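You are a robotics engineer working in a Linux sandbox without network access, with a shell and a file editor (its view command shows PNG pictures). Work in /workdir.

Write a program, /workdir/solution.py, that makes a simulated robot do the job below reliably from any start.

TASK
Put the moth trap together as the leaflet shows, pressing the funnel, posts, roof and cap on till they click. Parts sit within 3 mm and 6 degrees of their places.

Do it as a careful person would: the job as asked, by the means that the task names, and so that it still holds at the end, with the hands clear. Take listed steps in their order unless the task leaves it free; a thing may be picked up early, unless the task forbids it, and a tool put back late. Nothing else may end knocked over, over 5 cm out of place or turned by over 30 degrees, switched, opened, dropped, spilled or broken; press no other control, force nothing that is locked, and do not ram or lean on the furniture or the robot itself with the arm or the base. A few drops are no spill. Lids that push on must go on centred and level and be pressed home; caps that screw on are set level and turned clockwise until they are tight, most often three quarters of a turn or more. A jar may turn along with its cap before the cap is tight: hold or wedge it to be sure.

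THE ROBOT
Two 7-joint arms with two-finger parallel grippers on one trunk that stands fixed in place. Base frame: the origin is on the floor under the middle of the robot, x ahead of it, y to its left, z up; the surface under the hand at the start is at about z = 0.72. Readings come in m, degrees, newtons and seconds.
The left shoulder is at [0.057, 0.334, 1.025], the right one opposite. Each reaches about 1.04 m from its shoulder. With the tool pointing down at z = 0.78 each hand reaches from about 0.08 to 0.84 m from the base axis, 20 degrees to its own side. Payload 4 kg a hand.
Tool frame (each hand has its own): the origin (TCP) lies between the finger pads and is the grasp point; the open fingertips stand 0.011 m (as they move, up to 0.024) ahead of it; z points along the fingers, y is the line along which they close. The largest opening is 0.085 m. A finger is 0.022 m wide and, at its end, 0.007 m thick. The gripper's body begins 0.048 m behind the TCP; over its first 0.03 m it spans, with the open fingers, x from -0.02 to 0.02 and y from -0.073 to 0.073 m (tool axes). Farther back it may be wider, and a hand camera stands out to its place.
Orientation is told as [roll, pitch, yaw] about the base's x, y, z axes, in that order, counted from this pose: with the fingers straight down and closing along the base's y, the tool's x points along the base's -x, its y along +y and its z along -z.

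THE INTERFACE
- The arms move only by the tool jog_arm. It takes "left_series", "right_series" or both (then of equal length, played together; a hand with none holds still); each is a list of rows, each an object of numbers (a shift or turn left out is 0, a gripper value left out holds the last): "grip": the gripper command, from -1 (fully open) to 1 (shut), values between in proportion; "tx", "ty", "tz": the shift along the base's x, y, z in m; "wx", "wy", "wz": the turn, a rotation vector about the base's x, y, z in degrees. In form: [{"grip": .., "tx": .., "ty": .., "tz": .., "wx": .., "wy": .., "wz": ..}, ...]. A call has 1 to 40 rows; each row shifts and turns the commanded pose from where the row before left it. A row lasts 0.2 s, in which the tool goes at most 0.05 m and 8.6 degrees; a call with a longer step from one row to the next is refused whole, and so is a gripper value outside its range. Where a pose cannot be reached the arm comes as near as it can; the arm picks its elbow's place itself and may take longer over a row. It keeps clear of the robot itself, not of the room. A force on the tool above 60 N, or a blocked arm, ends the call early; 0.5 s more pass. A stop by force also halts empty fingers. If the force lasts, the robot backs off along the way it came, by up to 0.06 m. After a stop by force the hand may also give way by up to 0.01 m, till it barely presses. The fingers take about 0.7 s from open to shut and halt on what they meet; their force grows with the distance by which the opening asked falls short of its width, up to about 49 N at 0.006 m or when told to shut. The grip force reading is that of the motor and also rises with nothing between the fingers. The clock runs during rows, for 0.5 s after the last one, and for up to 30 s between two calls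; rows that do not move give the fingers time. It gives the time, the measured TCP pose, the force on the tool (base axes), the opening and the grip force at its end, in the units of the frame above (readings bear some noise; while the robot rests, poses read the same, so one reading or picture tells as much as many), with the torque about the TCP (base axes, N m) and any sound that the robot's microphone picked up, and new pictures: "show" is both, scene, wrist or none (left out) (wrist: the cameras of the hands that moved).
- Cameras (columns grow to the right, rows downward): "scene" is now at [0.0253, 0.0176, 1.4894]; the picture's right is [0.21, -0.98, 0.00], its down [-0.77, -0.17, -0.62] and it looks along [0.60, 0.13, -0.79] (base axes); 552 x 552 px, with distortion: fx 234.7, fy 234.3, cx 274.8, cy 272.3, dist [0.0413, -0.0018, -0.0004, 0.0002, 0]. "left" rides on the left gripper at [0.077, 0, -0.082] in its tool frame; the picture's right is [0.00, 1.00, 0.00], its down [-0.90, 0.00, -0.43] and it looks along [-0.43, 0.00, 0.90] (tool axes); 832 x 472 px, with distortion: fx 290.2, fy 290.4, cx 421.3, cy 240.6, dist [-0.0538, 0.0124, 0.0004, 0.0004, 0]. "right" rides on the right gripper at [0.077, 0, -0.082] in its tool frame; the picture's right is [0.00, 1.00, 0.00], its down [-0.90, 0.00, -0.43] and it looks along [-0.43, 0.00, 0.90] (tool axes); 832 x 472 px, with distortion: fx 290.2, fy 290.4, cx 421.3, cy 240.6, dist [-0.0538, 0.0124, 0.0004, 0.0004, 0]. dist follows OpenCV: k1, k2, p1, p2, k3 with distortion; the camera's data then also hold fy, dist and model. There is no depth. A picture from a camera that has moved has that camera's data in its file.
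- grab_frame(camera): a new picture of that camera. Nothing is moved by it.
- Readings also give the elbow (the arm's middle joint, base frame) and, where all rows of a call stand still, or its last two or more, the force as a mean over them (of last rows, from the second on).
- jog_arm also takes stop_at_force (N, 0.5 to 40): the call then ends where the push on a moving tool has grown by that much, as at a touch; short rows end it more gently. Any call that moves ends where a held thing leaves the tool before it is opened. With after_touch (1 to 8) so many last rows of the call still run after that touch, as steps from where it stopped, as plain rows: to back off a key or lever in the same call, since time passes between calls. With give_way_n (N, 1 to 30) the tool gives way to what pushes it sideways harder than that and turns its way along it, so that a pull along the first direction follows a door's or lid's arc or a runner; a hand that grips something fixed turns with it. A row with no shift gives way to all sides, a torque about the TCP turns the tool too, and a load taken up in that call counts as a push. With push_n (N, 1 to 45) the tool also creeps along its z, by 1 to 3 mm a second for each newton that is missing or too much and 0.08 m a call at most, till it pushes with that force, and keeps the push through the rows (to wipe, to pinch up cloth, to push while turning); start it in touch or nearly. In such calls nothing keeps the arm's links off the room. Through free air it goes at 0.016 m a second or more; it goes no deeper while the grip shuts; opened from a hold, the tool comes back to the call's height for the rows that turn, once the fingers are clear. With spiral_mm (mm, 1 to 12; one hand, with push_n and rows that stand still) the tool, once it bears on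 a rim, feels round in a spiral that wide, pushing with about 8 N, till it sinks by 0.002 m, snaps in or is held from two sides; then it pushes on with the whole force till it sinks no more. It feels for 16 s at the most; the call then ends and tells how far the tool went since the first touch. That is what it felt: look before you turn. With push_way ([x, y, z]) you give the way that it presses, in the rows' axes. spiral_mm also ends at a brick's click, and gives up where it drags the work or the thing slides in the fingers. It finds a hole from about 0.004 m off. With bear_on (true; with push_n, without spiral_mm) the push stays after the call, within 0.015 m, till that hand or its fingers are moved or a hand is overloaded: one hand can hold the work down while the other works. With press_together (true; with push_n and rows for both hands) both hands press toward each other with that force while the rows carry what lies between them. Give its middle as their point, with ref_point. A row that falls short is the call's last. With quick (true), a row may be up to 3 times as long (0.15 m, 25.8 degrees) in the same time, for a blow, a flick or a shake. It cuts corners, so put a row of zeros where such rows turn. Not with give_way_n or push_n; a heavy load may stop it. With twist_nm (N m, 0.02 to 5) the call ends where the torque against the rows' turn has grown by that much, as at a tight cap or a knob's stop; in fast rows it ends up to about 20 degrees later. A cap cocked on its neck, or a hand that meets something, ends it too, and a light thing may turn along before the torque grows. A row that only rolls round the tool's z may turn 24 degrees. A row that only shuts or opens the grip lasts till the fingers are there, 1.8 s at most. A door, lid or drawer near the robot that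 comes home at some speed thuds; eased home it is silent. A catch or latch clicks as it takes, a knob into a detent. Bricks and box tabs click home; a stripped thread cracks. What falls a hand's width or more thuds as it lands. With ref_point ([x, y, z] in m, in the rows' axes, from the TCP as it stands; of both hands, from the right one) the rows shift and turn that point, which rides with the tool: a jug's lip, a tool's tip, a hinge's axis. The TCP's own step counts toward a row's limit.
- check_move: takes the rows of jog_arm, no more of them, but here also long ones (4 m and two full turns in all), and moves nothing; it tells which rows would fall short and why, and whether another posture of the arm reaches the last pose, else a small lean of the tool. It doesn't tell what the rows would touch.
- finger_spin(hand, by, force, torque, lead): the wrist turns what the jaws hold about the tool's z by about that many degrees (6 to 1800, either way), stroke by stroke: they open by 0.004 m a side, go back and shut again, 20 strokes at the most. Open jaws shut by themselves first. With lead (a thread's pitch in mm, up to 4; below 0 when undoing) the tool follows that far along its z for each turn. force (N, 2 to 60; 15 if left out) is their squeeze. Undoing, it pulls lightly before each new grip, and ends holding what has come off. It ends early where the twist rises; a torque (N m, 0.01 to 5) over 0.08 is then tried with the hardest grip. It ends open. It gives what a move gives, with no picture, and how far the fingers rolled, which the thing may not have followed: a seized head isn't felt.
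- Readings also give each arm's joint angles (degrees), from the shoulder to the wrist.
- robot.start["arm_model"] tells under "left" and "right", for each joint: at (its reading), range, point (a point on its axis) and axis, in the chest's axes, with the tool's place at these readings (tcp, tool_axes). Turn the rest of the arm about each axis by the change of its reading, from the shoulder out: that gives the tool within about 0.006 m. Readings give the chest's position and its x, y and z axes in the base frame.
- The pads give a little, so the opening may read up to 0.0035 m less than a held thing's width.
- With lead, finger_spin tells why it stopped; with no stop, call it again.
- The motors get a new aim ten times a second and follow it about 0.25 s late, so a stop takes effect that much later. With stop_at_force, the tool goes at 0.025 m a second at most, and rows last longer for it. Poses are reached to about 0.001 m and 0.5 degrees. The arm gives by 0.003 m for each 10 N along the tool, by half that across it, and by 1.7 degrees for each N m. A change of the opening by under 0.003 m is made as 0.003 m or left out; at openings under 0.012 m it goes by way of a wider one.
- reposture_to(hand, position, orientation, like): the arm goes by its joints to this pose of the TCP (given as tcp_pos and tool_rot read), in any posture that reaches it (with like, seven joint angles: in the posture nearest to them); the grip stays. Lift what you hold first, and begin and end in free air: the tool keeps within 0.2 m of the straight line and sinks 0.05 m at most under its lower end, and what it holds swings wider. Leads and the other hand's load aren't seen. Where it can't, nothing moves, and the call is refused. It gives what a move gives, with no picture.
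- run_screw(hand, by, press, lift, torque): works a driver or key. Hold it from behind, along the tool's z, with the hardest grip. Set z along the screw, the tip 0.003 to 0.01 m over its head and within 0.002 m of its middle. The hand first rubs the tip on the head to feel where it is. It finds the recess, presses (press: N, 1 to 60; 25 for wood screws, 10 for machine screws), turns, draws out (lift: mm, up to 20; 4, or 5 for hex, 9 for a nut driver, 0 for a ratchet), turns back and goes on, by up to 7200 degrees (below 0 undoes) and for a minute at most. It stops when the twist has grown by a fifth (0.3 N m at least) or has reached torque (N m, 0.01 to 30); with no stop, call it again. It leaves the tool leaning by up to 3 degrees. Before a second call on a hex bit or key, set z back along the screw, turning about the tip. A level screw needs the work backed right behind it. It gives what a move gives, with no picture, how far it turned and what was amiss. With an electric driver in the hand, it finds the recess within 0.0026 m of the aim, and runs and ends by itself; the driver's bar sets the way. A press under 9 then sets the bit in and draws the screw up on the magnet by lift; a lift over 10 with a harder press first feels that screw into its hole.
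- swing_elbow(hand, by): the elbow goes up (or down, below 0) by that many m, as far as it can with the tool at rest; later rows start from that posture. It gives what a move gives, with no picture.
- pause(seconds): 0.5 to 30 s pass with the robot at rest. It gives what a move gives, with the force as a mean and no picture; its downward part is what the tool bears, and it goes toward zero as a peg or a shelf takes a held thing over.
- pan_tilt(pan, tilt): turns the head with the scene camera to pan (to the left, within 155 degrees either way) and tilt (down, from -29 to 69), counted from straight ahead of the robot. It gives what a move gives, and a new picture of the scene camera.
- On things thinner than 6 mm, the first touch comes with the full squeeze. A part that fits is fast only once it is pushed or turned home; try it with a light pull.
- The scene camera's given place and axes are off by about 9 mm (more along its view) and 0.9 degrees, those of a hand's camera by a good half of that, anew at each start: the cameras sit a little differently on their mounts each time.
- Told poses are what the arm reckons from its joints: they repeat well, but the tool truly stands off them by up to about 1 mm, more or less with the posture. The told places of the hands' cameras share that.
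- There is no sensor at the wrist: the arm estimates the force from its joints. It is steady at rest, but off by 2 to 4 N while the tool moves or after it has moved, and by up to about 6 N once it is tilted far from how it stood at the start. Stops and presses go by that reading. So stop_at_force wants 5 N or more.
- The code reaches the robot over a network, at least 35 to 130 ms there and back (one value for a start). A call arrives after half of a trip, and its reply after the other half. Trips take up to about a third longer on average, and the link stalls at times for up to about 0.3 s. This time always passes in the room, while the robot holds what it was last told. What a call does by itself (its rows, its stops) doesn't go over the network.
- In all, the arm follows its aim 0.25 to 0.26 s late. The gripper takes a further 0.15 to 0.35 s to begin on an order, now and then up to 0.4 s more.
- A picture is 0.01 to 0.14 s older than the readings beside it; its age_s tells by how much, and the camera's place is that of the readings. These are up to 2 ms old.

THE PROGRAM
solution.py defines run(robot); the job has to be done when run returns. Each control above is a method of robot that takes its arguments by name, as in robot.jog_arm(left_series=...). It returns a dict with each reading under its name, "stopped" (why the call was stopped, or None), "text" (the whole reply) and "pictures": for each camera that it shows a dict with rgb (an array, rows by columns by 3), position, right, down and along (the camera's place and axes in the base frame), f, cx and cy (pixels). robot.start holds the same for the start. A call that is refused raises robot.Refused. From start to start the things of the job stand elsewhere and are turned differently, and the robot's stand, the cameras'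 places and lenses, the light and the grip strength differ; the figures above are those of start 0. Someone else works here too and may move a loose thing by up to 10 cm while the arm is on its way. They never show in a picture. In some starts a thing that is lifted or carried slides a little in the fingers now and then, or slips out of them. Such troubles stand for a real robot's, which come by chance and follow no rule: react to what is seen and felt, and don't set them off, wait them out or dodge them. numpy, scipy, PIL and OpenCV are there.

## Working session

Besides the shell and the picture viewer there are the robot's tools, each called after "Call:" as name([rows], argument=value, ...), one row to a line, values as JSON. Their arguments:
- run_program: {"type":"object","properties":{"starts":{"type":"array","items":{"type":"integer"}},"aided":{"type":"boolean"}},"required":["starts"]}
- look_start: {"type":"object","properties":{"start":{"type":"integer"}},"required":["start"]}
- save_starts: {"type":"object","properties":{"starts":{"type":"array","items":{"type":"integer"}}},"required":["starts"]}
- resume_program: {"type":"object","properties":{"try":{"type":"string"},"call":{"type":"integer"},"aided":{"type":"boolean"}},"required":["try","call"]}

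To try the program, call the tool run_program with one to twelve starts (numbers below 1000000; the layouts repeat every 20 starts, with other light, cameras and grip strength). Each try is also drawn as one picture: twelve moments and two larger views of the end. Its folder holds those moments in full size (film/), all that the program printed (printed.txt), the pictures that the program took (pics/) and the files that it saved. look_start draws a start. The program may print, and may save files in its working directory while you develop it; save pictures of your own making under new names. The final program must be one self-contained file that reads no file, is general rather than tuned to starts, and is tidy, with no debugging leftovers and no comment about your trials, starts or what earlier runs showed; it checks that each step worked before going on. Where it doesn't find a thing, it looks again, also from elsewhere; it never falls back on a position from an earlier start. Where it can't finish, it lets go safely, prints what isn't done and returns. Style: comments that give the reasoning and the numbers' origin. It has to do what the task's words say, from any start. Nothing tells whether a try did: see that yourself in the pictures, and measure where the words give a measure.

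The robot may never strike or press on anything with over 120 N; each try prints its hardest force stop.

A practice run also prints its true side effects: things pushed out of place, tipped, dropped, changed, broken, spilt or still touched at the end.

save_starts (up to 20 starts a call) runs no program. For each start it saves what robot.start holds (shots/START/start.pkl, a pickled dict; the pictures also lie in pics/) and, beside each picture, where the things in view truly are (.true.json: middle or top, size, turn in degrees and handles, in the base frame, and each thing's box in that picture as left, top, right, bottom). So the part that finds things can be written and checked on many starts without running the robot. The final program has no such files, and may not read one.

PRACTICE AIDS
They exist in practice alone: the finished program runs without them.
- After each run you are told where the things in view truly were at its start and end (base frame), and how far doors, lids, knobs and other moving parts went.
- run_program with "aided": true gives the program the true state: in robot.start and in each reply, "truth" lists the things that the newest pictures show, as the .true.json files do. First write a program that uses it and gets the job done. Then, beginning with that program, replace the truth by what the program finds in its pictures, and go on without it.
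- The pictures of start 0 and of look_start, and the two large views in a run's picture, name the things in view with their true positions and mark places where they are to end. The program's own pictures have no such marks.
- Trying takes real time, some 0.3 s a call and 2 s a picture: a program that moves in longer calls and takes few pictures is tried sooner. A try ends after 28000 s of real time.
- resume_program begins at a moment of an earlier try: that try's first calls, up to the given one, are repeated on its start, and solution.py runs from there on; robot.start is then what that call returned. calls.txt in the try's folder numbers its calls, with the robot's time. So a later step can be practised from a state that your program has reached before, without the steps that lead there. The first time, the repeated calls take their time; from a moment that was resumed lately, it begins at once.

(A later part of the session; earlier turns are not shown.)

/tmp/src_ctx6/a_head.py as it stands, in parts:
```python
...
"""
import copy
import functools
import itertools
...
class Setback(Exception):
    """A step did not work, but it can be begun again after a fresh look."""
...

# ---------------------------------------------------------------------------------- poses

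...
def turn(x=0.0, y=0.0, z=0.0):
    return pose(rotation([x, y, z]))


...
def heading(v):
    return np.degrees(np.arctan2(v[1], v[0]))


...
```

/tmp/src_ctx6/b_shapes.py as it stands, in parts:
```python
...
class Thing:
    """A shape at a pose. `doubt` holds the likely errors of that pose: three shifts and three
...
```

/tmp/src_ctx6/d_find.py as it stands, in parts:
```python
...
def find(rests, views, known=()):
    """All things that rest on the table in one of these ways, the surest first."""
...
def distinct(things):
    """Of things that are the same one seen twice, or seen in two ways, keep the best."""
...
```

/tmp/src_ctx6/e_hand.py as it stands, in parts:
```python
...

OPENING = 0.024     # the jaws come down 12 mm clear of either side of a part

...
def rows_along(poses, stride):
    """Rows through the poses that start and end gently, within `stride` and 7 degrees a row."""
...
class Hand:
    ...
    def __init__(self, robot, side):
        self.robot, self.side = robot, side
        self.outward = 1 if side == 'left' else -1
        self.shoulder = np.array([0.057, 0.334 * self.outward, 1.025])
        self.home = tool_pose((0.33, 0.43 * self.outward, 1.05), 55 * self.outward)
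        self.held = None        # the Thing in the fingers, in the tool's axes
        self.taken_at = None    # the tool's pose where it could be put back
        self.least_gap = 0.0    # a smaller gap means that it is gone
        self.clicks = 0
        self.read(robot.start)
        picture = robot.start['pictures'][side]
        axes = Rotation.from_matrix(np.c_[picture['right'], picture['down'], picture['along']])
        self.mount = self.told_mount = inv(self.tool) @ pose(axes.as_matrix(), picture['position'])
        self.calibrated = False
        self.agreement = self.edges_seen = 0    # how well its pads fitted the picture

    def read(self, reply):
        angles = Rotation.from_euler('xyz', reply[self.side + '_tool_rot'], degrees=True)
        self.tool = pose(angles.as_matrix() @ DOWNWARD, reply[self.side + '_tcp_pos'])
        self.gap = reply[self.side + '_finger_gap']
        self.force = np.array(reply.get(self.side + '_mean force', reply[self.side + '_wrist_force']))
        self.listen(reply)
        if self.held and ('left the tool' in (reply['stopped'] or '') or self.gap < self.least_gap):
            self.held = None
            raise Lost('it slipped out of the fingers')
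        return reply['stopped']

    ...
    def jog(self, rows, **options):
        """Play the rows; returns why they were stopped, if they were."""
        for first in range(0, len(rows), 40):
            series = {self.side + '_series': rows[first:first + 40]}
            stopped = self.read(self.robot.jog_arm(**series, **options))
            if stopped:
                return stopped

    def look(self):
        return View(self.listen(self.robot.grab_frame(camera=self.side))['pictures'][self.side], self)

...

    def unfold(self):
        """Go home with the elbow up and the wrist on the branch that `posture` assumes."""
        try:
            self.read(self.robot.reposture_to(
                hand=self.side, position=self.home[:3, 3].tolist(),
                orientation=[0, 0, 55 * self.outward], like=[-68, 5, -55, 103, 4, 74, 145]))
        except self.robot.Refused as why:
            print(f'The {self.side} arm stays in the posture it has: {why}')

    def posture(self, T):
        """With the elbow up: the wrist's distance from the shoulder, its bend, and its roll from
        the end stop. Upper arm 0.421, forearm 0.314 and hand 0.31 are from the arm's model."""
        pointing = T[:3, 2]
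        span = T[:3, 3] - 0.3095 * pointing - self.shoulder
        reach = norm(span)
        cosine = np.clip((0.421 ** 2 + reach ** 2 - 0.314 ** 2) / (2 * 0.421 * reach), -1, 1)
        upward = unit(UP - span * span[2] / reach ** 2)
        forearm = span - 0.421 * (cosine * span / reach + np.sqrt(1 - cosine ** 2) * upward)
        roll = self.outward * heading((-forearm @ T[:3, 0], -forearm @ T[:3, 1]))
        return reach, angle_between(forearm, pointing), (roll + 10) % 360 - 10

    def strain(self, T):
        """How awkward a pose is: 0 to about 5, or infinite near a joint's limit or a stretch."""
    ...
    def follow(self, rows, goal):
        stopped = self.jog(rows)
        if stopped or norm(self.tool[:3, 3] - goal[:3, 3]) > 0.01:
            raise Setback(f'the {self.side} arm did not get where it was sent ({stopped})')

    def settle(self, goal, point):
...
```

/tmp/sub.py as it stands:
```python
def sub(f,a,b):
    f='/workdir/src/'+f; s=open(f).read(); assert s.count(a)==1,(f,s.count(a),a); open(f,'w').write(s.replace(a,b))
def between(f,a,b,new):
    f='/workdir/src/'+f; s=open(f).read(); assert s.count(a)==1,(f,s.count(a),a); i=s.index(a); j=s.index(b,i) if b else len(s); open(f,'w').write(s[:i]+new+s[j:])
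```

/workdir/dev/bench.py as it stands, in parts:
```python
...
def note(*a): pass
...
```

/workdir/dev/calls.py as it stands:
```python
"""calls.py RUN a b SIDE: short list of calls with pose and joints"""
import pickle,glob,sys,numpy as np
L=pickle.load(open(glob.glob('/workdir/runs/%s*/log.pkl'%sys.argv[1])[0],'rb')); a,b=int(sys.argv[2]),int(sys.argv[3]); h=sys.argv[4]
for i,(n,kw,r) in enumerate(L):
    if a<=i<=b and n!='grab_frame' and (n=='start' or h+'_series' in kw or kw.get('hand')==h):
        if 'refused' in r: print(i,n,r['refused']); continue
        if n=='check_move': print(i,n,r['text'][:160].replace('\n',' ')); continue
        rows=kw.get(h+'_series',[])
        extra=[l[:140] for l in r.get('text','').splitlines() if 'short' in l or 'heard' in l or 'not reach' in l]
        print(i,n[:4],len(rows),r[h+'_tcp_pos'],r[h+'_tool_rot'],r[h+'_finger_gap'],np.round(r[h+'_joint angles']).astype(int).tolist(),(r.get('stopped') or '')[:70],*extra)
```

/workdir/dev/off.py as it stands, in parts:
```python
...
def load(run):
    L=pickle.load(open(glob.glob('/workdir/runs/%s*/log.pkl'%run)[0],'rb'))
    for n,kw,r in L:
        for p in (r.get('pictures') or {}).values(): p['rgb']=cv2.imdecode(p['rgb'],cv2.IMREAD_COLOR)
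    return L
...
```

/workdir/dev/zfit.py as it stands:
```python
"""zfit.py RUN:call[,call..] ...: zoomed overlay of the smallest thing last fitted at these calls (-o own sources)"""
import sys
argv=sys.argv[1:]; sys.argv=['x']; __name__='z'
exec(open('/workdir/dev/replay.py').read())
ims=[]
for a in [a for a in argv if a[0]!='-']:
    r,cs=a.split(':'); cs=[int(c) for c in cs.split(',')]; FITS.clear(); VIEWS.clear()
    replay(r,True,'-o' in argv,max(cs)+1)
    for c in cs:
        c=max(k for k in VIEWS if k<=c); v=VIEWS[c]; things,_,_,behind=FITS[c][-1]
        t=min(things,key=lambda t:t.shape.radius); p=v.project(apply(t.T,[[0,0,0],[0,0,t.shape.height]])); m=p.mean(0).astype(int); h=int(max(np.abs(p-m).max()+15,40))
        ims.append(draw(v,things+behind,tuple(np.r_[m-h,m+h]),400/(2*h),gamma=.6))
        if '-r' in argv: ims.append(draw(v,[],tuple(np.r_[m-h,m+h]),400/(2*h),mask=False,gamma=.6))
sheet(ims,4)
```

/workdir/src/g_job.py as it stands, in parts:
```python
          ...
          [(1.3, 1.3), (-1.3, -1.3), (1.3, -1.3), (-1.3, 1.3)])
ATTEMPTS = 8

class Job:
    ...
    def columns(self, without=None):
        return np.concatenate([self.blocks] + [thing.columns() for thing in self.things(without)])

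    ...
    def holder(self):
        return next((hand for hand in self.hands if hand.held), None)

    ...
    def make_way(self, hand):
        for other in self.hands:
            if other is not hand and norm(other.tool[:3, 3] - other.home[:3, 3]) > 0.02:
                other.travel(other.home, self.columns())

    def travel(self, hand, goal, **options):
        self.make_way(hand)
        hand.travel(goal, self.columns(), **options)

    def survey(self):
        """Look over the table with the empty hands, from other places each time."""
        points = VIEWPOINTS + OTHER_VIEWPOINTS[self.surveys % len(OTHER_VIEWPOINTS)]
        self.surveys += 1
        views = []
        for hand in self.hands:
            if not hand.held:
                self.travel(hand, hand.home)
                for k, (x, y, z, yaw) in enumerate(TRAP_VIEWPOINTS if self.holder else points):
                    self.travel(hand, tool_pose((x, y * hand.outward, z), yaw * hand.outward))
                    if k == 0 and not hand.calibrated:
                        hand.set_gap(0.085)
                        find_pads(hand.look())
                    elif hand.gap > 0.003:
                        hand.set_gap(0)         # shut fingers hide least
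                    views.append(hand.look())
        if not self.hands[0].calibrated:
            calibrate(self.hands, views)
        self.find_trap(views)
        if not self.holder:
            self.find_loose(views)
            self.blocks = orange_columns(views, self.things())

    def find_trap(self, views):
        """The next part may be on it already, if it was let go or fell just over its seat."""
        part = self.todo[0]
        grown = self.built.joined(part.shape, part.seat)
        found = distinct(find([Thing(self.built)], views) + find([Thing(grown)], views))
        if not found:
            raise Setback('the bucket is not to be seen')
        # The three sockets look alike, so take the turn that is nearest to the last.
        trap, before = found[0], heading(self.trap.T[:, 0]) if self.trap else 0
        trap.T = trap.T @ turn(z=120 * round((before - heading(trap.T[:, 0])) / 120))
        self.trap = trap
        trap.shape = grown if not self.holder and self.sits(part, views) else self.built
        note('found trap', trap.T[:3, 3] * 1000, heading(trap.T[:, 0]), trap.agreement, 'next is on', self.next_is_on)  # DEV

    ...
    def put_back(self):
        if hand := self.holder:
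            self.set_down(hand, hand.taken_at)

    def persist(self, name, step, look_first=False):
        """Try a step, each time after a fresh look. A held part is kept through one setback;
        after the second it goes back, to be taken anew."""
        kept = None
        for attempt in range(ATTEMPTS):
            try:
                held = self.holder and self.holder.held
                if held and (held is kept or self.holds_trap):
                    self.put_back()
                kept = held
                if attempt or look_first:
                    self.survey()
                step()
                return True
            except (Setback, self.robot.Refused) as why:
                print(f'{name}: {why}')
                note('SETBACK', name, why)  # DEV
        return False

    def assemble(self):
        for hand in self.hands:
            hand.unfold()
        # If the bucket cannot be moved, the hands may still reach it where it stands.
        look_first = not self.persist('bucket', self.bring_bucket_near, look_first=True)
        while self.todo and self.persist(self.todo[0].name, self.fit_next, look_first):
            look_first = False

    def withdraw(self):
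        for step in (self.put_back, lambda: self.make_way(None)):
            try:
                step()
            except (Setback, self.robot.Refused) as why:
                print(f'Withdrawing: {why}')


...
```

```bash
cd /workdir && cat > dev/elbow.py <<'E'
"""elbow.py RUN..: how far the real elbow lies under the highest one, and the joints' margins"""
import pickle,glob,sys,numpy as np
from scipy.spatial.transform import Rotation as Ro
def model(h,r):
    o=1 if h=='left' else -1; sh=np.array([.057,.334*o,1.025])
    R=Ro.from_euler('xyz',r[h+'_tool_rot'],degrees=True).as_matrix()@np.diag([-1,1,-1])
    span=np.array(r[h+'_tcp_pos'])-.3095*R[:,2]-sh; d=np.linalg.norm(span)
    c=np.clip((.421**2+d*d-.314**2)/(2*.421*d),-1,1); up=np.array([0,0,1])-span*span[2]/d**2; up/=np.linalg.norm(up)
    return sh+.421*(c*span/d+np.sqrt(1-c*c)*up)
for f in sorted(sum((glob.glob('/workdir/runs/%s*/log.pkl'%a) for a in sys.argv[1:]),[])):
    L=pickle.load(open(f,'rb')); out=[]
    for h in('left','right'):
        X=[(model(h,r)[2]-r[h+'_elbow'][2],np.linalg.norm(model(h,r)-r[h+'_elbow']),*np.abs(r[h+'_joint angles'])) for n,kw,r in L[3:] if n=='jog_arm' and h+'_series' in kw and h+'_elbow' in r]
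        X=np.array(X); out.append('%s low %.2f/%.2f off %.2f/%.2f max|j| %s'%(h[0],np.median(X[:,0]),X[:,0].max(),np.median(X[:,1]),X[:,1].max(),X[:,[2,3,4,6,7,8]].max(0).astype(int)))
    print(f.split('/')[-2],*out)
E
python dev/elbow.py 032 031; grep -o "row 1: the arm would meet.\{0,200\}" runs/032_start110/calls.txt | head -1; python - <<'E'
import pickle
L=pickle.load(open('/workdir/runs/032_start110/log.pkl','rb'))
print(L[447][2]['text'][:900]); print(L[444][2]['left_elbow'])
E
```

```text
031_start84 l low 0.01/0.11 off 0.09/0.25 max|j| [ 71  69  73  80  95 147] r low 0.01/0.03 off 0.08/0.12 max|j| [ 69  68  65  39  95 148]
031_start87 l low 0.02/0.06 off 0.10/0.16 max|j| [101  68  70  75  94 158] r low 0.01/0.11 off 0.08/0.25 max|j| [ 89  81 109  64  97 147]
031_start88 l low 0.01/0.03 off 0.06/0.11 max|j| [ 65  57  61  30  95 147] r low 0.01/0.03 off 0.09/0.12 max|j| [ 72  66  64  47  95 147]
031_start89 l low 0.01/0.03 off 0.06/0.13 max|j| [ 70  58  65  34  95 147] r low 0.01/0.03 off 0.09/0.12 max|j| [ 66  52  65  32  95 149]
031_start90 l low 0.00/0.03 off 0.06/0.13 max|j| [ 92  67  59  52  95 148] r low 0.02/0.11 off 0.10/0.23 max|j| [105  78 102  86  97 147]
032_start102 l low 0.01/0.03 off 0.08/0.11 max|j| [ 62  58  59  29  95 147] r low 0.02/0.03 off 0.10/0.12 max|j| [ 66  62  66  32  95 147]
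032_start103 l low 0.02/0.03 off 0.11/0.12 max|j| [ 72  56  66  35  96 147] r low 0.01/0.03 off 0.08/0.12 max|j| [ 68  73  65  81  95 148]
032_start104 l low 0.03/0.15 off 0.13/0.30 max|j| [ 89  84 113  78  99 147] r low 0.01/0.07 off 0.07/0.16 max|j| [ 87  80  71  77  96 148]
032_start105 l low 0.00/0.03 off 0.03/0.11 max|j| [ 63  58  60  30  95 147] r low 0.02/0.03 off 0.10/0.12 max|j| [ 70  57  65  35  96 147]
032_start106 l low 0.01/0.02 off 0.07/0.11 max|j| [ 57  62  55  37  94 146] r low 0.01/0.03 off 0.09/0.12 max|j| [ 68  68  65  32  95 147]
032_start107 l low 0.01/0.03 off 0.08/0.12 max|j| [ 62  57  60  32  95 147] r low 0.01/0.03 off 0.07/0.11 max|j| [ 72  73  64  32  95 148]
032_start108 l low 0.01/0.03 off 0.08/0.11 max|j| [ 65  57  61  30  95 147] r low 0.01/0.03 off 0.09/0.12 max|j| [ 72  66  65  48  95 148]
032_start109 l low 0.00/0.03 off 0.04/0.11 max|j| [ 63  66  60  31  95 147] r low 0.01/0.03 off 0.08/0.12 max|j| [ 68  63  65  48  95 147]
032_start110 l low 0.03/0.52 off 0.12/0.56 max|j| [150 111 146 106 115 175] r low 0.02/0.10 off 0.10/0.25 max|j| [125  77 107  55 107 150]
032_start111 l low 0.01/0.03 off 0.08/0.11 max|j| [ 65  65  61  32  95 147] r low 0.00/0.03 off 0.06/0.11 max|j| [ 63  58  60  43  95 147]
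032_start112 l low 0.01/0.03 off 0.08/0.12 max|j| [ 55  58  52  30  95 146] r low 0.01/0.02 off 0.06/0.10 max|j| [ 57  63  56  28  94 146]
032_start113 l low 0.00/0.13 off 0.04/0.33 max|j| [175  57 119  62 106 167] r low 0.13/0.19 off 0.31/0.41 max|j| [ 78  63 135  73 117 175]
clock: 1005.3
left_tcp_pos: [0.3942, 0.0231, 0.9659]
left_tool_rot: [-0.2, -44.6, 18.8]
left_wrist_force: [2.4, 2.9, 3.8]
left_moment: [-0.35, 0.5, -0.01]
left_finger_gap: 0.0372
left_grasp_force: 0.1
left_joint angles: [-85.4, -103.8, -32.4, 109.5, -78.6, 104.1, 175.4]
left_elbow: [0.021, -0.0761, 0.921]
left hand out of reach, approached as far as the arm can: row 1 (row 1: the arm would meet the robot's body; short by 0.005 m and 0.0 degrees)
right_tcp_pos: [0.3306, -0.4294, 1.05]
right_tool_rot: [0.0, 0.0, -55.5]
right_wrist_force: [1.3, 0.9, -0.6]
right_moment: [0.01, 0.32, 0.0]
right_finger_gap: 0.0
right_grasp_force: 32.0
right_joint angles: [-103.8, -2.6, -78.5, 106.2, -2.7, 74.3, 150.6]
right_elbow: [0.0559, -0.3031, 1.445]
left joints allow a turn about the tool's z of: [0.0, -350.0]
chest position: [0.0001, 0.0001, 1.0247]
chest axes: [[1.0, 0.0, 0.0], [0.0, 1.0, 0.0], [0.0, 0
[0.021, -0.0761, 0.921]
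```

```bash
cd /workdir && python dev/calls.py 032_start102 0 14 left | cut -c1-150; python dev/calls.py 032_start110 205 240 left | cut -c1-150;  python dev/calls.py 032_start110 280 352 left | awk '$3>5' | cut -c1-150; cat > solution.py <<'E'
def run(robot):
    def p(r): print(r['left_tcp_pos'],r['left_tool_rot'],r['left_joint angles'],r['left_elbow'],r['stopped'],r['clock'],[l for l in r['text'].splitlines() if ':' not in l or 'swing' in l or 'short' in l])
    p(robot.swing_elbow(hand='left',by=0.2))
    p(robot.swing_elbow(hand='left',by=0.5))
    p(robot.swing_elbow(hand='left',by=0.5))
    p(robot.jog_arm(left_series=[{'tz':.01}]*5))
E
```

```text
0 star 0 [0.4988, 0.2156, 1.0363] [0.0, 0.0, 0.0] 0.0852 [-16, 28, -50, 82, 21, 80, 146] 
1 repo 0 [0.33, 0.4304, 1.0503] [-0.1, 0.0, 55.0] 0.0852 [-62, -1, -40, 107, -1, 74, 148] 
3 jog_ 3 [0.3301, 0.4299, 1.0499] [-0.1, 0.0, 55.0] 0.0852 [-62, -1, -40, 107, -1, 74, 147] 
4 jog_ 15 [0.4196, 0.2197, 1.0795] [0.4, 0.1, 10.2] 0.0852 [-27, 17, -59, 89, 15, 83, 137] 
5 jog_ 1 [0.4195, 0.2199, 1.0796] [0.4, 0.1, 10.2] 0.0852 [-27, 17, -59, 89, 15, 83, 137] 
8 jog_ 9 [0.6003, 0.1997, 1.0399] [0.1, 0.2, 14.7] 0.0852 [-7, 42, -48, 57, 30, 91, 134] 
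9 jog_ 1 [0.6004, 0.2, 1.0402] [0.1, -0.1, 14.7] 0.0 [-7, 42, -48, 57, 30, 91, 134] 
11 jog_ 20 [0.5503, -0.0202, 1.0404] [0.0, 0.0, 89.9] 0.0 [26, 46, -29, 42, 20, 95, 45] 
13 jog_ 10 [0.5499, 0.2004, 1.0395] [-0.1, 0.0, 100.1] 0.0 [-2, 31, -30, 70, 15, 83, 54] 
207 check_move every row is in reach
208 jog_ 1 [0.33, 0.4291, 1.0492] [-0.1, -0.1, 55.3] 0.0368 [-19, -2, 2, 108, 0, 74, 145] 
209 jog_ 36 [0.4419, -0.2891, 0.826] [-0.3, -44.9, -34.1] 0.0368 [68, 52, 0, 88, 89, 23, 66] 
211 jog_ 5 [0.4419, -0.2876, 0.7629] [0.0, -45.2, -34.9] 0.0368 [68, 59, 2, 88, 106, 23, 47] 
213 jog_ 1 [0.4416, -0.2874, 0.7624] [0.1, -44.6, -34.5] 0.0368 [69, 59, 2, 88, 103, 22, 50] 
214 jog_ 8 [0.4419, -0.288, 0.7471] [0.0, -44.7, -34.5] 0.0368 [68, 60, 1, 87, 106, 23, 47] 
215 jog_ 1 [0.442, -0.288, 0.747] [0.1, -44.7, -34.5] 0.0124 [68, 60, 1, 87, 106, 23, 47] 
216 jog_ 40 [0.5146, -0.0988, 0.9482] [-7.0, 44.2, 85.9] 0.0 [-7, 50, -59, 94, 13, 25, 52] stopped in row 36 (left hand): the held thing left the tool
217 jog_ 25 [0.3298, 0.4297, 1.0497] [-0.2, 0.1, 54.9] 0.0 [-93, 30, -106, 106, 29, 84, 106] 
218 jog_ 9 [0.3904, 0.3201, 1.0802] [0.1, -0.2, 30.0] 0.0 [-62, 29, -97, 96, 29, 88, 114] 
220 jog_ 9 [0.5693, 0.3002, 1.0398] [0.1, 0.4, 35.2] 0.0 [-28, 44, -71, 68, 41, 93, 112] 
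222 jog_ 20 [0.5204, 0.0796, 1.0397] [0.0, -0.4, 109.8] 0.0 [4, 39, -51, 65, 29, 88, 21] 
224 jog_ 10 [0.5196, 0.3006, 1.0402] [0.0, 0.4, 120.3] 0.0 [-28, 30, -52, 80, 23, 81, 36] 
226 jog_ 18 [0.3302, 0.4302, 1.0502] [-0.3, -0.1, 54.9] 0.0 [-100, 20, -101, 106, 20, 78, 120] 
280 check_move every row is in reach
282 jog_ 29 [0.61, -0.1717, 0.8262] [-0.2, 44.8, 89.6] 0.0368 [-137, -66, -139, 65, -90, 71, 110] 
287 jog_ 9 [0.6093, -0.1706, 0.7469] [0.2, 45.1, 87.1] 0.0368 [-140, -74, -142, 62, -93, 69, 116] 
289 jog_ 36 [0.5988, -0.1437, 0.8756] [-22.8, 32.0, 61.1] 0.0 [-131, -57, -134, 74, -84, 66, 130] stopped in row 14 (left hand): the held thing left t
290 jog_ 26 [0.3294, 0.4304, 1.0499] [-0.2, 0.1, 55.0] 0.0 [-111, -7, -80, 106, -8, 75, 158] 
291 jog_ 15 [0.4204, 0.2195, 1.0801] [0.3, 0.2, 9.9] 0.0 [-118, -18, -115, 89, -16, 84, 174] 
293 jog_ 9 [0.5998, 0.2006, 1.0397] [0.1, -0.4, 14.9] 0.0 [-146, -41, -129, 58, -31, 92, 173] 
295 jog_ 20 [0.5502, -0.0208, 1.0397] [0.0, 0.3, 90.2] 0.0 [-128, -51, -118, 42, -45, 103, 76] 
297 jog_ 10 [0.55, 0.2004, 1.0401] [-0.3, -0.2, 100.0] 0.0 [-134, -41, -111, 70, -38, 92, 96] 
299 jog_ 17 [0.3299, 0.4296, 1.0501] [0.0, 0.2, 55.2] 0.0 [-123, 2, -102, 106, 2, 74, 146] 
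311 check_move every row is in reach
313 jog_ 30 [0.618, -0.1684, 0.8263] [-0.2, 44.8, 102.5] 0.0368 [-134, -62, -141, 75, -95, 59, 107] 
320 jog_ 8 [0.6178, -0.1673, 0.7483] [-0.1, 44.7, 102.6] 0.0368 [-136, -69, -145, 74, -101, 56, 114] 
322 jog_ 38 [0.5582, -0.0286, 0.9483] [0.2, -45.0, -10.9] 0.0124 [-102, -37, -131, 105, -23, 9, 167] 
323 jog_ 6 [0.4923, 0.0132, 0.9486] [0.0, -45.3, -10.6] 0.0124 [-92, -31, -126, 119, -4, 2, 148] 
331 jog_ 12 [0.4929, 0.0145, 0.9179] [-0.1, -44.9, -11.0] 0.0124 [-97, -34, -131, 121, -3, -3, 147] stopped in row 11 (left hand): the force on the to
335 check_move every row is in reach
336 jog_ 24 [0.5139, 0.011, 0.9916] [-0.2, -0.2, 78.8] 0.0364 [-123, -44, -127, 65, -33, 86, 90] 
340 jog_ 14 [0.5158, 0.0088, 0.9525] [0.3, 0.3, 78.8] 0.0 [-123, -46, -128, 68, -36, 82, 92] stopped in row 14 (left hand): the force on the tool chan
348 jog_ 19 [0.3297, 0.43, 1.0497] [0.1, -0.2, 55.2] 0.0 [-130, 2, -108, 106, 2, 74, 146] 
```

Call:
resume_program(try="032_start110", call=444)

```text
start 110: the program crashed; ended at 1005 s after 2 calls; force stops 0; side effects: none; picture: runs/033_start110/film.png
truly, at the start (base frame, m): trap bucket middle [0.613, -0.169, 0.77], turned -8.0 degrees; lure cage middle [0.844, 0.338, 0.756], turned 100.0 degrees; trap funnel middle [0.686, 0.153, 0.754], turned 4.0 degrees; trap post middle [0.517, -0.291, 0.758], turned -91.0 degrees; trap post middle [0.516, -0.341, 0.758], turned -91.0 degrees; trap post middle [0.515, -0.391, 0.758], turned -91.0 degrees; trap roof middle [0.704, -0.427, 0.733], turned -129.0 degrees; cage cap middle [0.653, -0.018, 0.728], turned 92.0 degrees; cage stand middle [0.64, 0.28, 0.733], turned -90.0 degrees; post rack middle [0.516, -0.341, 0.73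], turned -91.0 degrees
truly, at the end (base frame, m): trap bucket middle [0.459, -0.009, 0.77], turned 13.0 degrees; lure cage middle [0.844, 0.338, 0.756], turned 100.0 degrees; trap funnel middle [0.459, -0.009, 0.845], turned -71.0 degrees; trap post middle [0.447, -0.067, 0.897], turned -73.0 degrees; trap post middle [0.414, 0.03, 0.897], turned -50.0 degrees; trap post middle [0.515, 0.01, 0.897], turned 154.0 degrees; trap roof middle [0.704, -0.427, 0.733], turned -129.0 degrees; cage cap middle [0.653, -0.018, 0.728], turned 92.0 degrees; post rack middle [0.516, -0.341, 0.73], turned -91.0 degrees; cage stand middle [0.64, 0.28, 0.733], turned -90.0 degrees
[0.3944, 0.0229, 0.9648] [-0.2, -44.6, 18.8] [-85.4, -103.9, -32.4, 109.6, -78.7, 104.1, 175.4] [0.021, -0.0759, 0.92] None 1004.8 []
Traceback (most recent call last):
  File "solution.py", line 4, in run
    p(robot.swing_elbow(hand='left',by=0.5))
      ~~~~~~~~~~~~~~~~~^^^^^^^^^^^^^^^^^^^^
Refused: 0.5 is not a number from -0.4 to 0.4
```

```bash
cd /workdir; cat > solution.py <<'E'
def run(robot):
    def p(h,r): print(h,r[h+'_tcp_pos'],r[h+'_tool_rot'],r[h+'_joint angles'],r[h+'_elbow'],r['stopped'],r['clock']); return r
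    def rep(h,o):
        try: return p(h,robot.reposture_to(hand=h,position=[.42,.46*o,1.05],orientation=[0,0,55*o],like=[-45,15,-30,92,8,76,140]))
        except robot.Refused as e: print('refused',e)
    r=robot.start
    if r['clock']>500: rep('left',1); rep('right',-1)
    else:
        rep('left',1)
        try: p('right',robot.reposture_to(hand='right',position=[.33,-.43,1.05],orientation=[0,0,-55],like=[-68,5,-55,103,4,74,145]))
        except robot.Refused as e: print('old refused',e)
        j=r['right_joint angles'][6]
        p('right',robot.jog_arm(right_series=[{'wz':-j/25}]*25))
        p('right',robot.swing_elbow(hand='right',by=.3))
        rep('right',-1)
E
```

```text
(no output)
```

Call:
resume_program(try="032_start110", call=444)

```text
start 110: the program ran to its end; ended at 1014 s after 2 calls; force stops 0; side effects: none; picture: runs/034_start110/film.png
truly, at the start (base frame, m): trap bucket middle [0.613, -0.169, 0.77], turned -8.0 degrees; lure cage middle [0.844, 0.338, 0.756], turned 100.0 degrees; trap funnel middle [0.686, 0.153, 0.754], turned 4.0 degrees; trap post middle [0.517, -0.291, 0.758], turned -91.0 degrees; trap post middle [0.516, -0.341, 0.758], turned -91.0 degrees; trap post middle [0.515, -0.391, 0.758], turned -91.0 degrees; trap roof middle [0.704, -0.427, 0.733], turned -129.0 degrees; cage cap middle [0.653, -0.018, 0.728], turned 92.0 degrees; cage stand middle [0.64, 0.28, 0.733], turned -90.0 degrees; post rack middle [0.516, -0.341, 0.73], turned -91.0 degrees
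truly, at the end (base frame, m): trap bucket middle [0.459, -0.009, 0.77], turned 13.0 degrees; lure cage middle [0.844, 0.338, 0.756], turned 100.0 degrees; trap funnel middle [0.459, -0.009, 0.845], turned -71.0 degrees; trap post middle [0.447, -0.067, 0.897], turned -73.0 degrees; trap post middle [0.414, 0.03, 0.897], turned -50.0 degrees; trap post middle [0.515, 0.01, 0.897], turned 154.0 degrees; trap roof middle [0.704, -0.427, 0.733], turned -129.0 degrees; cage cap middle [0.653, -0.018, 0.728], turned 92.0 degrees; post rack middle [0.516, -0.341, 0.73], turned -91.0 degrees; cage stand middle [0.64, 0.28, 0.733], turned -90.0 degrees
left [0.4198, 0.4597, 1.0493] [0.1, 0.0, 55.1] [-45.1, 13.2, -31.6, 93.0, 7.1, 75.9, 137.3] [0.121, 0.4001, 1.435] None 1010.3
right [0.4201, -0.4596, 1.0498] [0.0, -0.1, -55.0] [-44.0, 12.9, -30.0, 93.1, 6.7, 75.8, 138.0] [0.1212, -0.398, 1.436] None 1013.8
```

Call:
run_program(starts=[113], aided=true)

```text
start 113: the program ran to its end; ended at 18 s after 5 calls; force stops 0; side effects: none; picture: runs/035_start113/film.png
truly, at the start (base frame, m): trap bucket middle [0.574, -0.082, 0.77], turned 132.0 degrees; lure cage middle [0.761, 0.297, 0.756], turned 155.0 degrees; trap funnel middle [0.596, 0.153, 0.754], turned -96.0 degrees; trap post middle [0.485, -0.294, 0.758], turned -113.0 degrees; trap post middle [0.466, -0.34, 0.758], turned -113.0 degrees; trap post middle [0.446, -0.386, 0.758], turned -113.0 degrees; trap roof middle [0.639, -0.316, 0.733], turned 4.0 degrees; cage cap middle [0.471, 0.297, 0.728], turned 0.0 degrees; post rack middle [0.466, -0.34, 0.73], turned -113.0 degrees; cage stand middle [0.54, 0.28, 0.733], turned -90.0 degrees
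truly, at the end (base frame, m): trap bucket middle [0.574, -0.082, 0.77], turned 132.0 degrees; lure cage middle [0.761, 0.297, 0.756], turned 155.0 degrees; trap funnel middle [0.596, 0.153, 0.754], turned -96.0 degrees; trap post middle [0.485, -0.294, 0.758], turned -113.0 degrees; trap post middle [0.466, -0.34, 0.758], turned -113.0 degrees; trap post middle [0.446, -0.386, 0.758], turned -113.0 degrees; trap roof middle [0.639, -0.316, 0.733], turned 4.0 degrees; cage cap middle [0.471, 0.297, 0.728], turned 0.0 degrees; post rack middle [0.466, -0.34, 0.73], turned -113.0 degrees; cage stand middle [0.54, 0.28, 0.733], turned -90.0 degrees
left [0.4198, 0.4603, 1.0501] [-0.2, 0.0, 55.3] [-43.4, 12.7, -28.9, 93.1, 6.1, 75.7, 138.3] [0.1211, 0.396, 1.4359] None 2.8
old refused it found no way there; nothing moved
right [0.4951, -0.3847, 1.0154] [0.0, 0.0, 137.2] [22.3, 22.3, 42.9, 89.7, -15.6, 74.2, -20.1] [0.2138, -0.2739, 1.4119] None 8.4
right [0.4953, -0.3845, 1.0153] [0.0, -0.1, 137.1] [16.9, 21.0, 34.6, 89.4, -12.3, 73.4, -23.5] [0.21, -0.2911, 1.416] None 9.6
right [0.4205, -0.4598, 1.0502] [-0.1, 0.0, -55.3] [-43.0, 12.9, -28.9, 92.8, 6.5, 76.0, 137.9] [0.1229, -0.3969, 1.4361] None 18.5
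```

```bash
cd /workdir && export OMP_NUM_THREADS=1 OPENBLAS_NUM_THREADS=1; cat > /tmp/e.py <<'E'
exec(open('dev/sub.py').read())
sub('a_head.py',"import copy\n","import contextlib\nimport copy\n")
sub('a_head.py','''# ---------------------------------------------------------------------------------- poses''','''class OutOfReach(Setback):
    """The arm fell short of its goal, though nothing was in its way."""


# ---------------------------------------------------------------------------------- poses''')
sub('e_hand.py',"OPENING = 0.024 ","HOME_JOINTS = [-44, 13, -30, 93, 7, 76, 138]    # elbow up; as either arm reads them at home\nOPENING = 0.024 ")
sub('e_hand.py',"(0.33, 0.43 * self.outward, 1.05)","(0.42, 0.46 * self.outward, 1.05)")
sub('e_hand.py',"""        self.gap = reply[self.side + '_finger_gap']
""","""        self.gap, self.joints = reply[self.side + '_finger_gap'], reply[self.side + '_joint angles']
""")
between('e_hand.py',"    def unfold(self):","    def posture(",'''    def unfold(self):
        """Go home by the joints, with the elbow up and the wrist on the branch that `posture`
        assumes. If the robot finds no way there, roll the wrist to mid-range and ask again."""
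        for _ in range(2):
            try:
                return self.read(self.robot.reposture_to(
                    hand=self.side, position=self.home[:3, 3].tolist(),
                    orientation=[0, 0, 55 * self.outward], like=HOME_JOINTS))
            except self.robot.Refused:
                rolled = self.tool @ turn(z=-self.outward * self.joints[6])
                self.jog(rows_along([self.tool, rolled], 0.02))

    def go_home(self, columns):
        """The arm picks its elbow's place itself, and may drift into a posture with little room."""
        with contextlib.suppress(OutOfReach):
            if norm(self.tool[:3, 3] - self.home[:3, 3]) > 0.02:
                self.travel(self.home, columns)
        if np.abs(np.subtract(self.joints, HOME_JOINTS)).max() > 45:
            note('unfold', self.side, self.joints)  # DEV
            self.unfold()

''')
sub('e_hand.py',"""        stopped = self.jog(rows)
        if stopped or norm(self.tool[:3, 3] - goal[:3, 3]) > 0.01:
            raise Setback(f'the {self.side} arm did not get where it was sent ({stopped})')
""","""        if stopped := self.jog(rows):
            raise Setback(stopped)
        if norm(self.tool[:3, 3] - goal[:3, 3]) > 0.01:
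            raise OutOfReach(f'the {self.side} arm did not get where it was sent')
""")
sub('g_job.py',"""            if other is not hand and norm(other.tool[:3, 3] - other.home[:3, 3]) > 0.02:
                other.travel(other.home, self.columns())
""","""            if other is not hand:
                other.go_home(self.columns())
""")
sub('g_job.py',"""                self.travel(hand, hand.home)
""","""                self.make_way(None)
""")
sub('g_job.py',"""        found = distinct(find([Thing(self.built)], views) + find([Thing(grown)], views))
        if not found:
            raise Setback('the bucket is not to be seen')
        # The three sockets look alike, so take the turn that is nearest to the last.
        trap, before = found[0], heading(self.trap.T[:, 0]) if self.trap else 0
        trap.T = trap.T @ turn(z=120 * round((before - heading(trap.T[:, 0])) / 120))
        self.trap = trap
""","""        # The three sockets look alike, so search from the turn that it had last.
        last = turn(z=heading(self.trap.T[:, 0]) if self.trap else 0)
        found = distinct(find([Thing(self.built, last)], views) + find([Thing(grown, last)], views))
        if not found:
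            raise Setback('the bucket is not to be seen')
        trap = self.trap = found[0]
""")
between('g_job.py',"    def persist(","    def assemble(",'''    def persist(self, name, step, look_first=False):
        """Try a step, each time after a fresh look. A held part is kept through one setback;
        after the second it goes back, to be taken anew."""
        kept, patience = None, ATTEMPTS
        while patience > 0:
            try:
                held = self.holder and self.holder.held
                if held and (held is kept or self.holds_trap):
                    self.put_back()
                kept = held
                if look_first:
                    self.survey()
                step()
                return True
            except (Setback, self.robot.Refused) as why:
                print(f'{name}: {why}')
                note('SETBACK', name, why)  # DEV
                # A slip is bad luck rather than a sign that the step cannot be done.
                patience -= 0.4 if isinstance(why, Lost) else 1
                look_first = True
        return False

''')
sub('g_job.py',"ATTEMPTS = 8","ATTEMPTS = 10")
E
python /tmp/e.py; grep -h calibrate runs/032_start105/notes.txt; grep -h calibrate runs/03[012]*/notes.txt | cut -d']' -f1 | tr '\n' ';'; dev/n.sh 032_start111 140 215 | cut -c1-170
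```

```text
28 calibrate [0.92, 0.92, 0.97, 0.47, 0.84] [ 0.53 -2.03 18.59  0.06 -0.46 -0.11] [-0.74 -1.31  7.85  0.07 -0.63  0.48]
54 calibrate [0.87, 0.94, 0.98, 0.45, 0.84] [-0.99 -0.38 17.33  0.19 -0.22  0.04] [-0.73 -1.04  7.7   0.14 -0.59  0.55]
80 calibrate [0.95, 0.93, 0.96, 0.83, 0.84] [-0.3   0.14 18.13  0.27 -0.36  0.06] [-0.53 -1.03  7.69  0.16 -0.67  0.57]
28 calibrate [0.94, 0.94, 0.99, 0.87, 0.82;28 calibrate [0.74, 0.94, 0.91, 0.84, 0.97;28 calibrate [0.94, 0.94, 0.99, 0.84, 0.91;28 calibrate [0.89, 0.91, 0.96, 0.84, 0.83;28 calibrate [0.94, 0.91, 0.96, 0.92, 0.84;28 calibrate [0.95, 0.95, 0.98, 0.86, 0.84;28 calibrate [0.95, 0.92, 0.97, 0.87, 0.89;28 calibrate [0.94, 0.93, 0.96, 0.88, 0.86;28 calibrate [0.93, 0.94, 0.92, 0.88, 0.87;28 calibrate [0.92, 0.94, 0.96, 0.83, 0.91;28 calibrate [0.92, 0.92, 0.97, 0.47, 0.84;54 calibrate [0.87, 0.94, 0.98, 0.45, 0.84;80 calibrate [0.95, 0.93, 0.96, 0.83, 0.84;28 calibrate [0.93, 0.93, 0.94, 0.83, 0.91;28 calibrate [0.91, 0.92, 0.95, 0.84, 0.86;28 calibrate [0.94, 0.91, 0.98, 0.84, 0.84;28 calibrate [0.94, 0.95, 0.97, 0.84, 0.84;28 calibrate [0.92, 0.91, 0.86, 0.89, 0.84;28 calibrate [0.87, 0.97, 0.95, 0.86, 0.84;28 calibrate [0.93, 0.91, 0.97, 0.84, 0.82;141 M [591.31 12.98 719.52] [0.12 0.22 -0.48] 28.47 0.93 371 held [0.03 0.02 -0.22] [-0.08 0.02 -0.] 1.0 42
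143 follow [591.08 12.66 823.58] [-0.4 -0.16 -0.42] 0.92 335
146 down 0.96 [-0.16 -0.17 0.97] [-0.1 -0.4 0.6] (0, 0)
155 follow [590.86 12.52 823.64] [-0.22 -0.14 -0.36] 0.91 417
155 sits 1.24 0.26 1.0 52 clicked True
157 plan post 3 right 1.02 [0.46 -0.17 0.78 -74.92 -0.03 -0.04 0.] [0.59 -0.05 0.92 -61.67 0.05 0.04 -0.]
160 follow [458.78 -172.48 757.87] [0.37 -0.46 -0.2] 0.77 49
162 follow [458.81 -172.43 757.79] [0.02 0.05 -0.07] 0.79 52
169 gripped 12.8 [-0.28 -0.19 -1.04]
171 M [591.71 12.35 719.7] [1.02 -0.06 -0.3] 28.42 0.88 346 held [-0.04 -0.14 0.02] [-0.23 0.08 -0.] 0.78 35
173 follow [591.75 12.76 823.83] [-0.13 0.3 -0.17] 0.84 315
176 down 0.77 [0.62 0.15 0.77] [0.4 -1.6 3.2] (0, 0)
185 follow [591.48 12.8 823.84] [-0.27 0.03 -0.16] 0.8 354
185 sits 1.47 1.18 0.43 23 clicked True
185 SETBACK post 3 it does not sit in its place
207 sits 0.44 0.19 0.9 164 clicked True
207 found trap [591.19 12.91 719.99] 28.26 0.84 next is on True
207 found roof [637.38 -163.95 732.86 1. 0.98 981.93 0.]
207 found cap [805.72 467.72 728.23 1. 0.94 105.47 0.]
207 found lure cage [528.99 106.95 756.39 1. 0.84 308.57 0.]
211 follow [591.73 12.71 824.01] [0.4 -0.2 0.02] 0.8 334
213 follow [591.52 13.16 823.99] [-0.21 0.45 -0.02] 0.79 317
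213 sits 1.57 0.62 0.6 12 clicked True
214 plan roof right 2.05 [0.64 -0.17 0.75 -130.59 9.03 -7.37 0.] [0.59 0.01 0.95 -106.65 11.48 -3.46 0.]
```

```bash
cd /workdir && export OMP_NUM_THREADS=1 OPENBLAS_NUM_THREADS=1; python - <<'E'
import glob,re,numpy as np
np.set_printoptions(suppress=True,precision=1,linewidth=200)
M=[];seen=set()
for f in sorted(glob.glob('runs/*/notes.txt')):
    st=f.split('start')[1].split('/')[0]
    for l in open(f):
        if ' calibrate' in l and st not in seen:
            x=[float(v) for v in re.findall(r'-?\d+\.?\d*',l)]
            M+=[x[-12:-6],x[-6:]]; seen.add(st)
M=np.array(M); print(len(M),M.std(0),np.abs(M).max(0))
for f in sorted(glob.glob('runs/0[23]*/notes.txt')):
    L=open(f).read().split('\n')
    for i,l in enumerate(L):
        w=l.split()
        if len(w)>5 and w[1]=='sits' and (0.08<float(w[4])<0.7 or float(w[4])>=.7 and (float(w[2])>2.3 or float(w[3])>3)): print(f[5:-10],l,'|',L[i+1][:50] if i+1<len(L) else '')
E
```

```text
88 [3.4 3.  5.6 0.3 0.3 0.3] [ 8.3  7.8 18.6  0.9  0.7  1. ]
026_start73 233 sits 1.09 1.31 0.63 33 clicked True | 234 plan post 3 right 0.36 [  0.47  -0.34   0.78 -
027_start72 194 sits 1.22 1.08 0.63 33 clicked True | 195 plan post 3 right 0.56 [  0.51  -0.31   0.78 -
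031_start84 222 sits 0.65 3.01 1.0 40 clicked False | 226 follow [468.24  -2.14 825.13] [-0.05 -0.97  0.
031_start87 152 sits 1.12 0.46 0.58 31 clicked True | 153 plan post 3 right 0.51 [  0.63  -0.3    0.78 -
032_start103 253 sits 1.18 3.86 0.96 43 clicked False | 254 plan cap right 1.88 [  0.42   0.02   0.75 -45.
032_start104 267 sits 0.81 2.48 0.65 26 clicked False | 271 follow [467.49  -2.73 824.24] [-0.38 -0.78  0.
032_start108 181 sits 1.38 0.24 0.69 36 clicked True | 182 plan roof right 5.02 [  0.79  -0.31   0.75 -30
032_start109 213 sits 0.95 1.0 0.59 32 clicked True | 214 plan roof right 1.86 [  0.72  -0.2    0.75 -31
032_start111 185 sits 1.47 1.18 0.43 23 clicked True | 185 SETBACK post 3 it does not sit in its place
032_start111 213 sits 1.57 0.62 0.6 12 clicked True | 214 plan roof right 2.05 [   0.64   -0.17    0.75 
```

```bash
cd /workdir && export OMP_NUM_THREADS=1 OPENBLAS_NUM_THREADS=1; python dev/zfit.py -o -r 032_start111:185,213 032_start109:213 031_start87:152 2>&1 | tail -3
```

```text
funnel: it slipped out of the fingers
end of log (214, 'jog_arm')
end of log (153, 'jog_arm')
```

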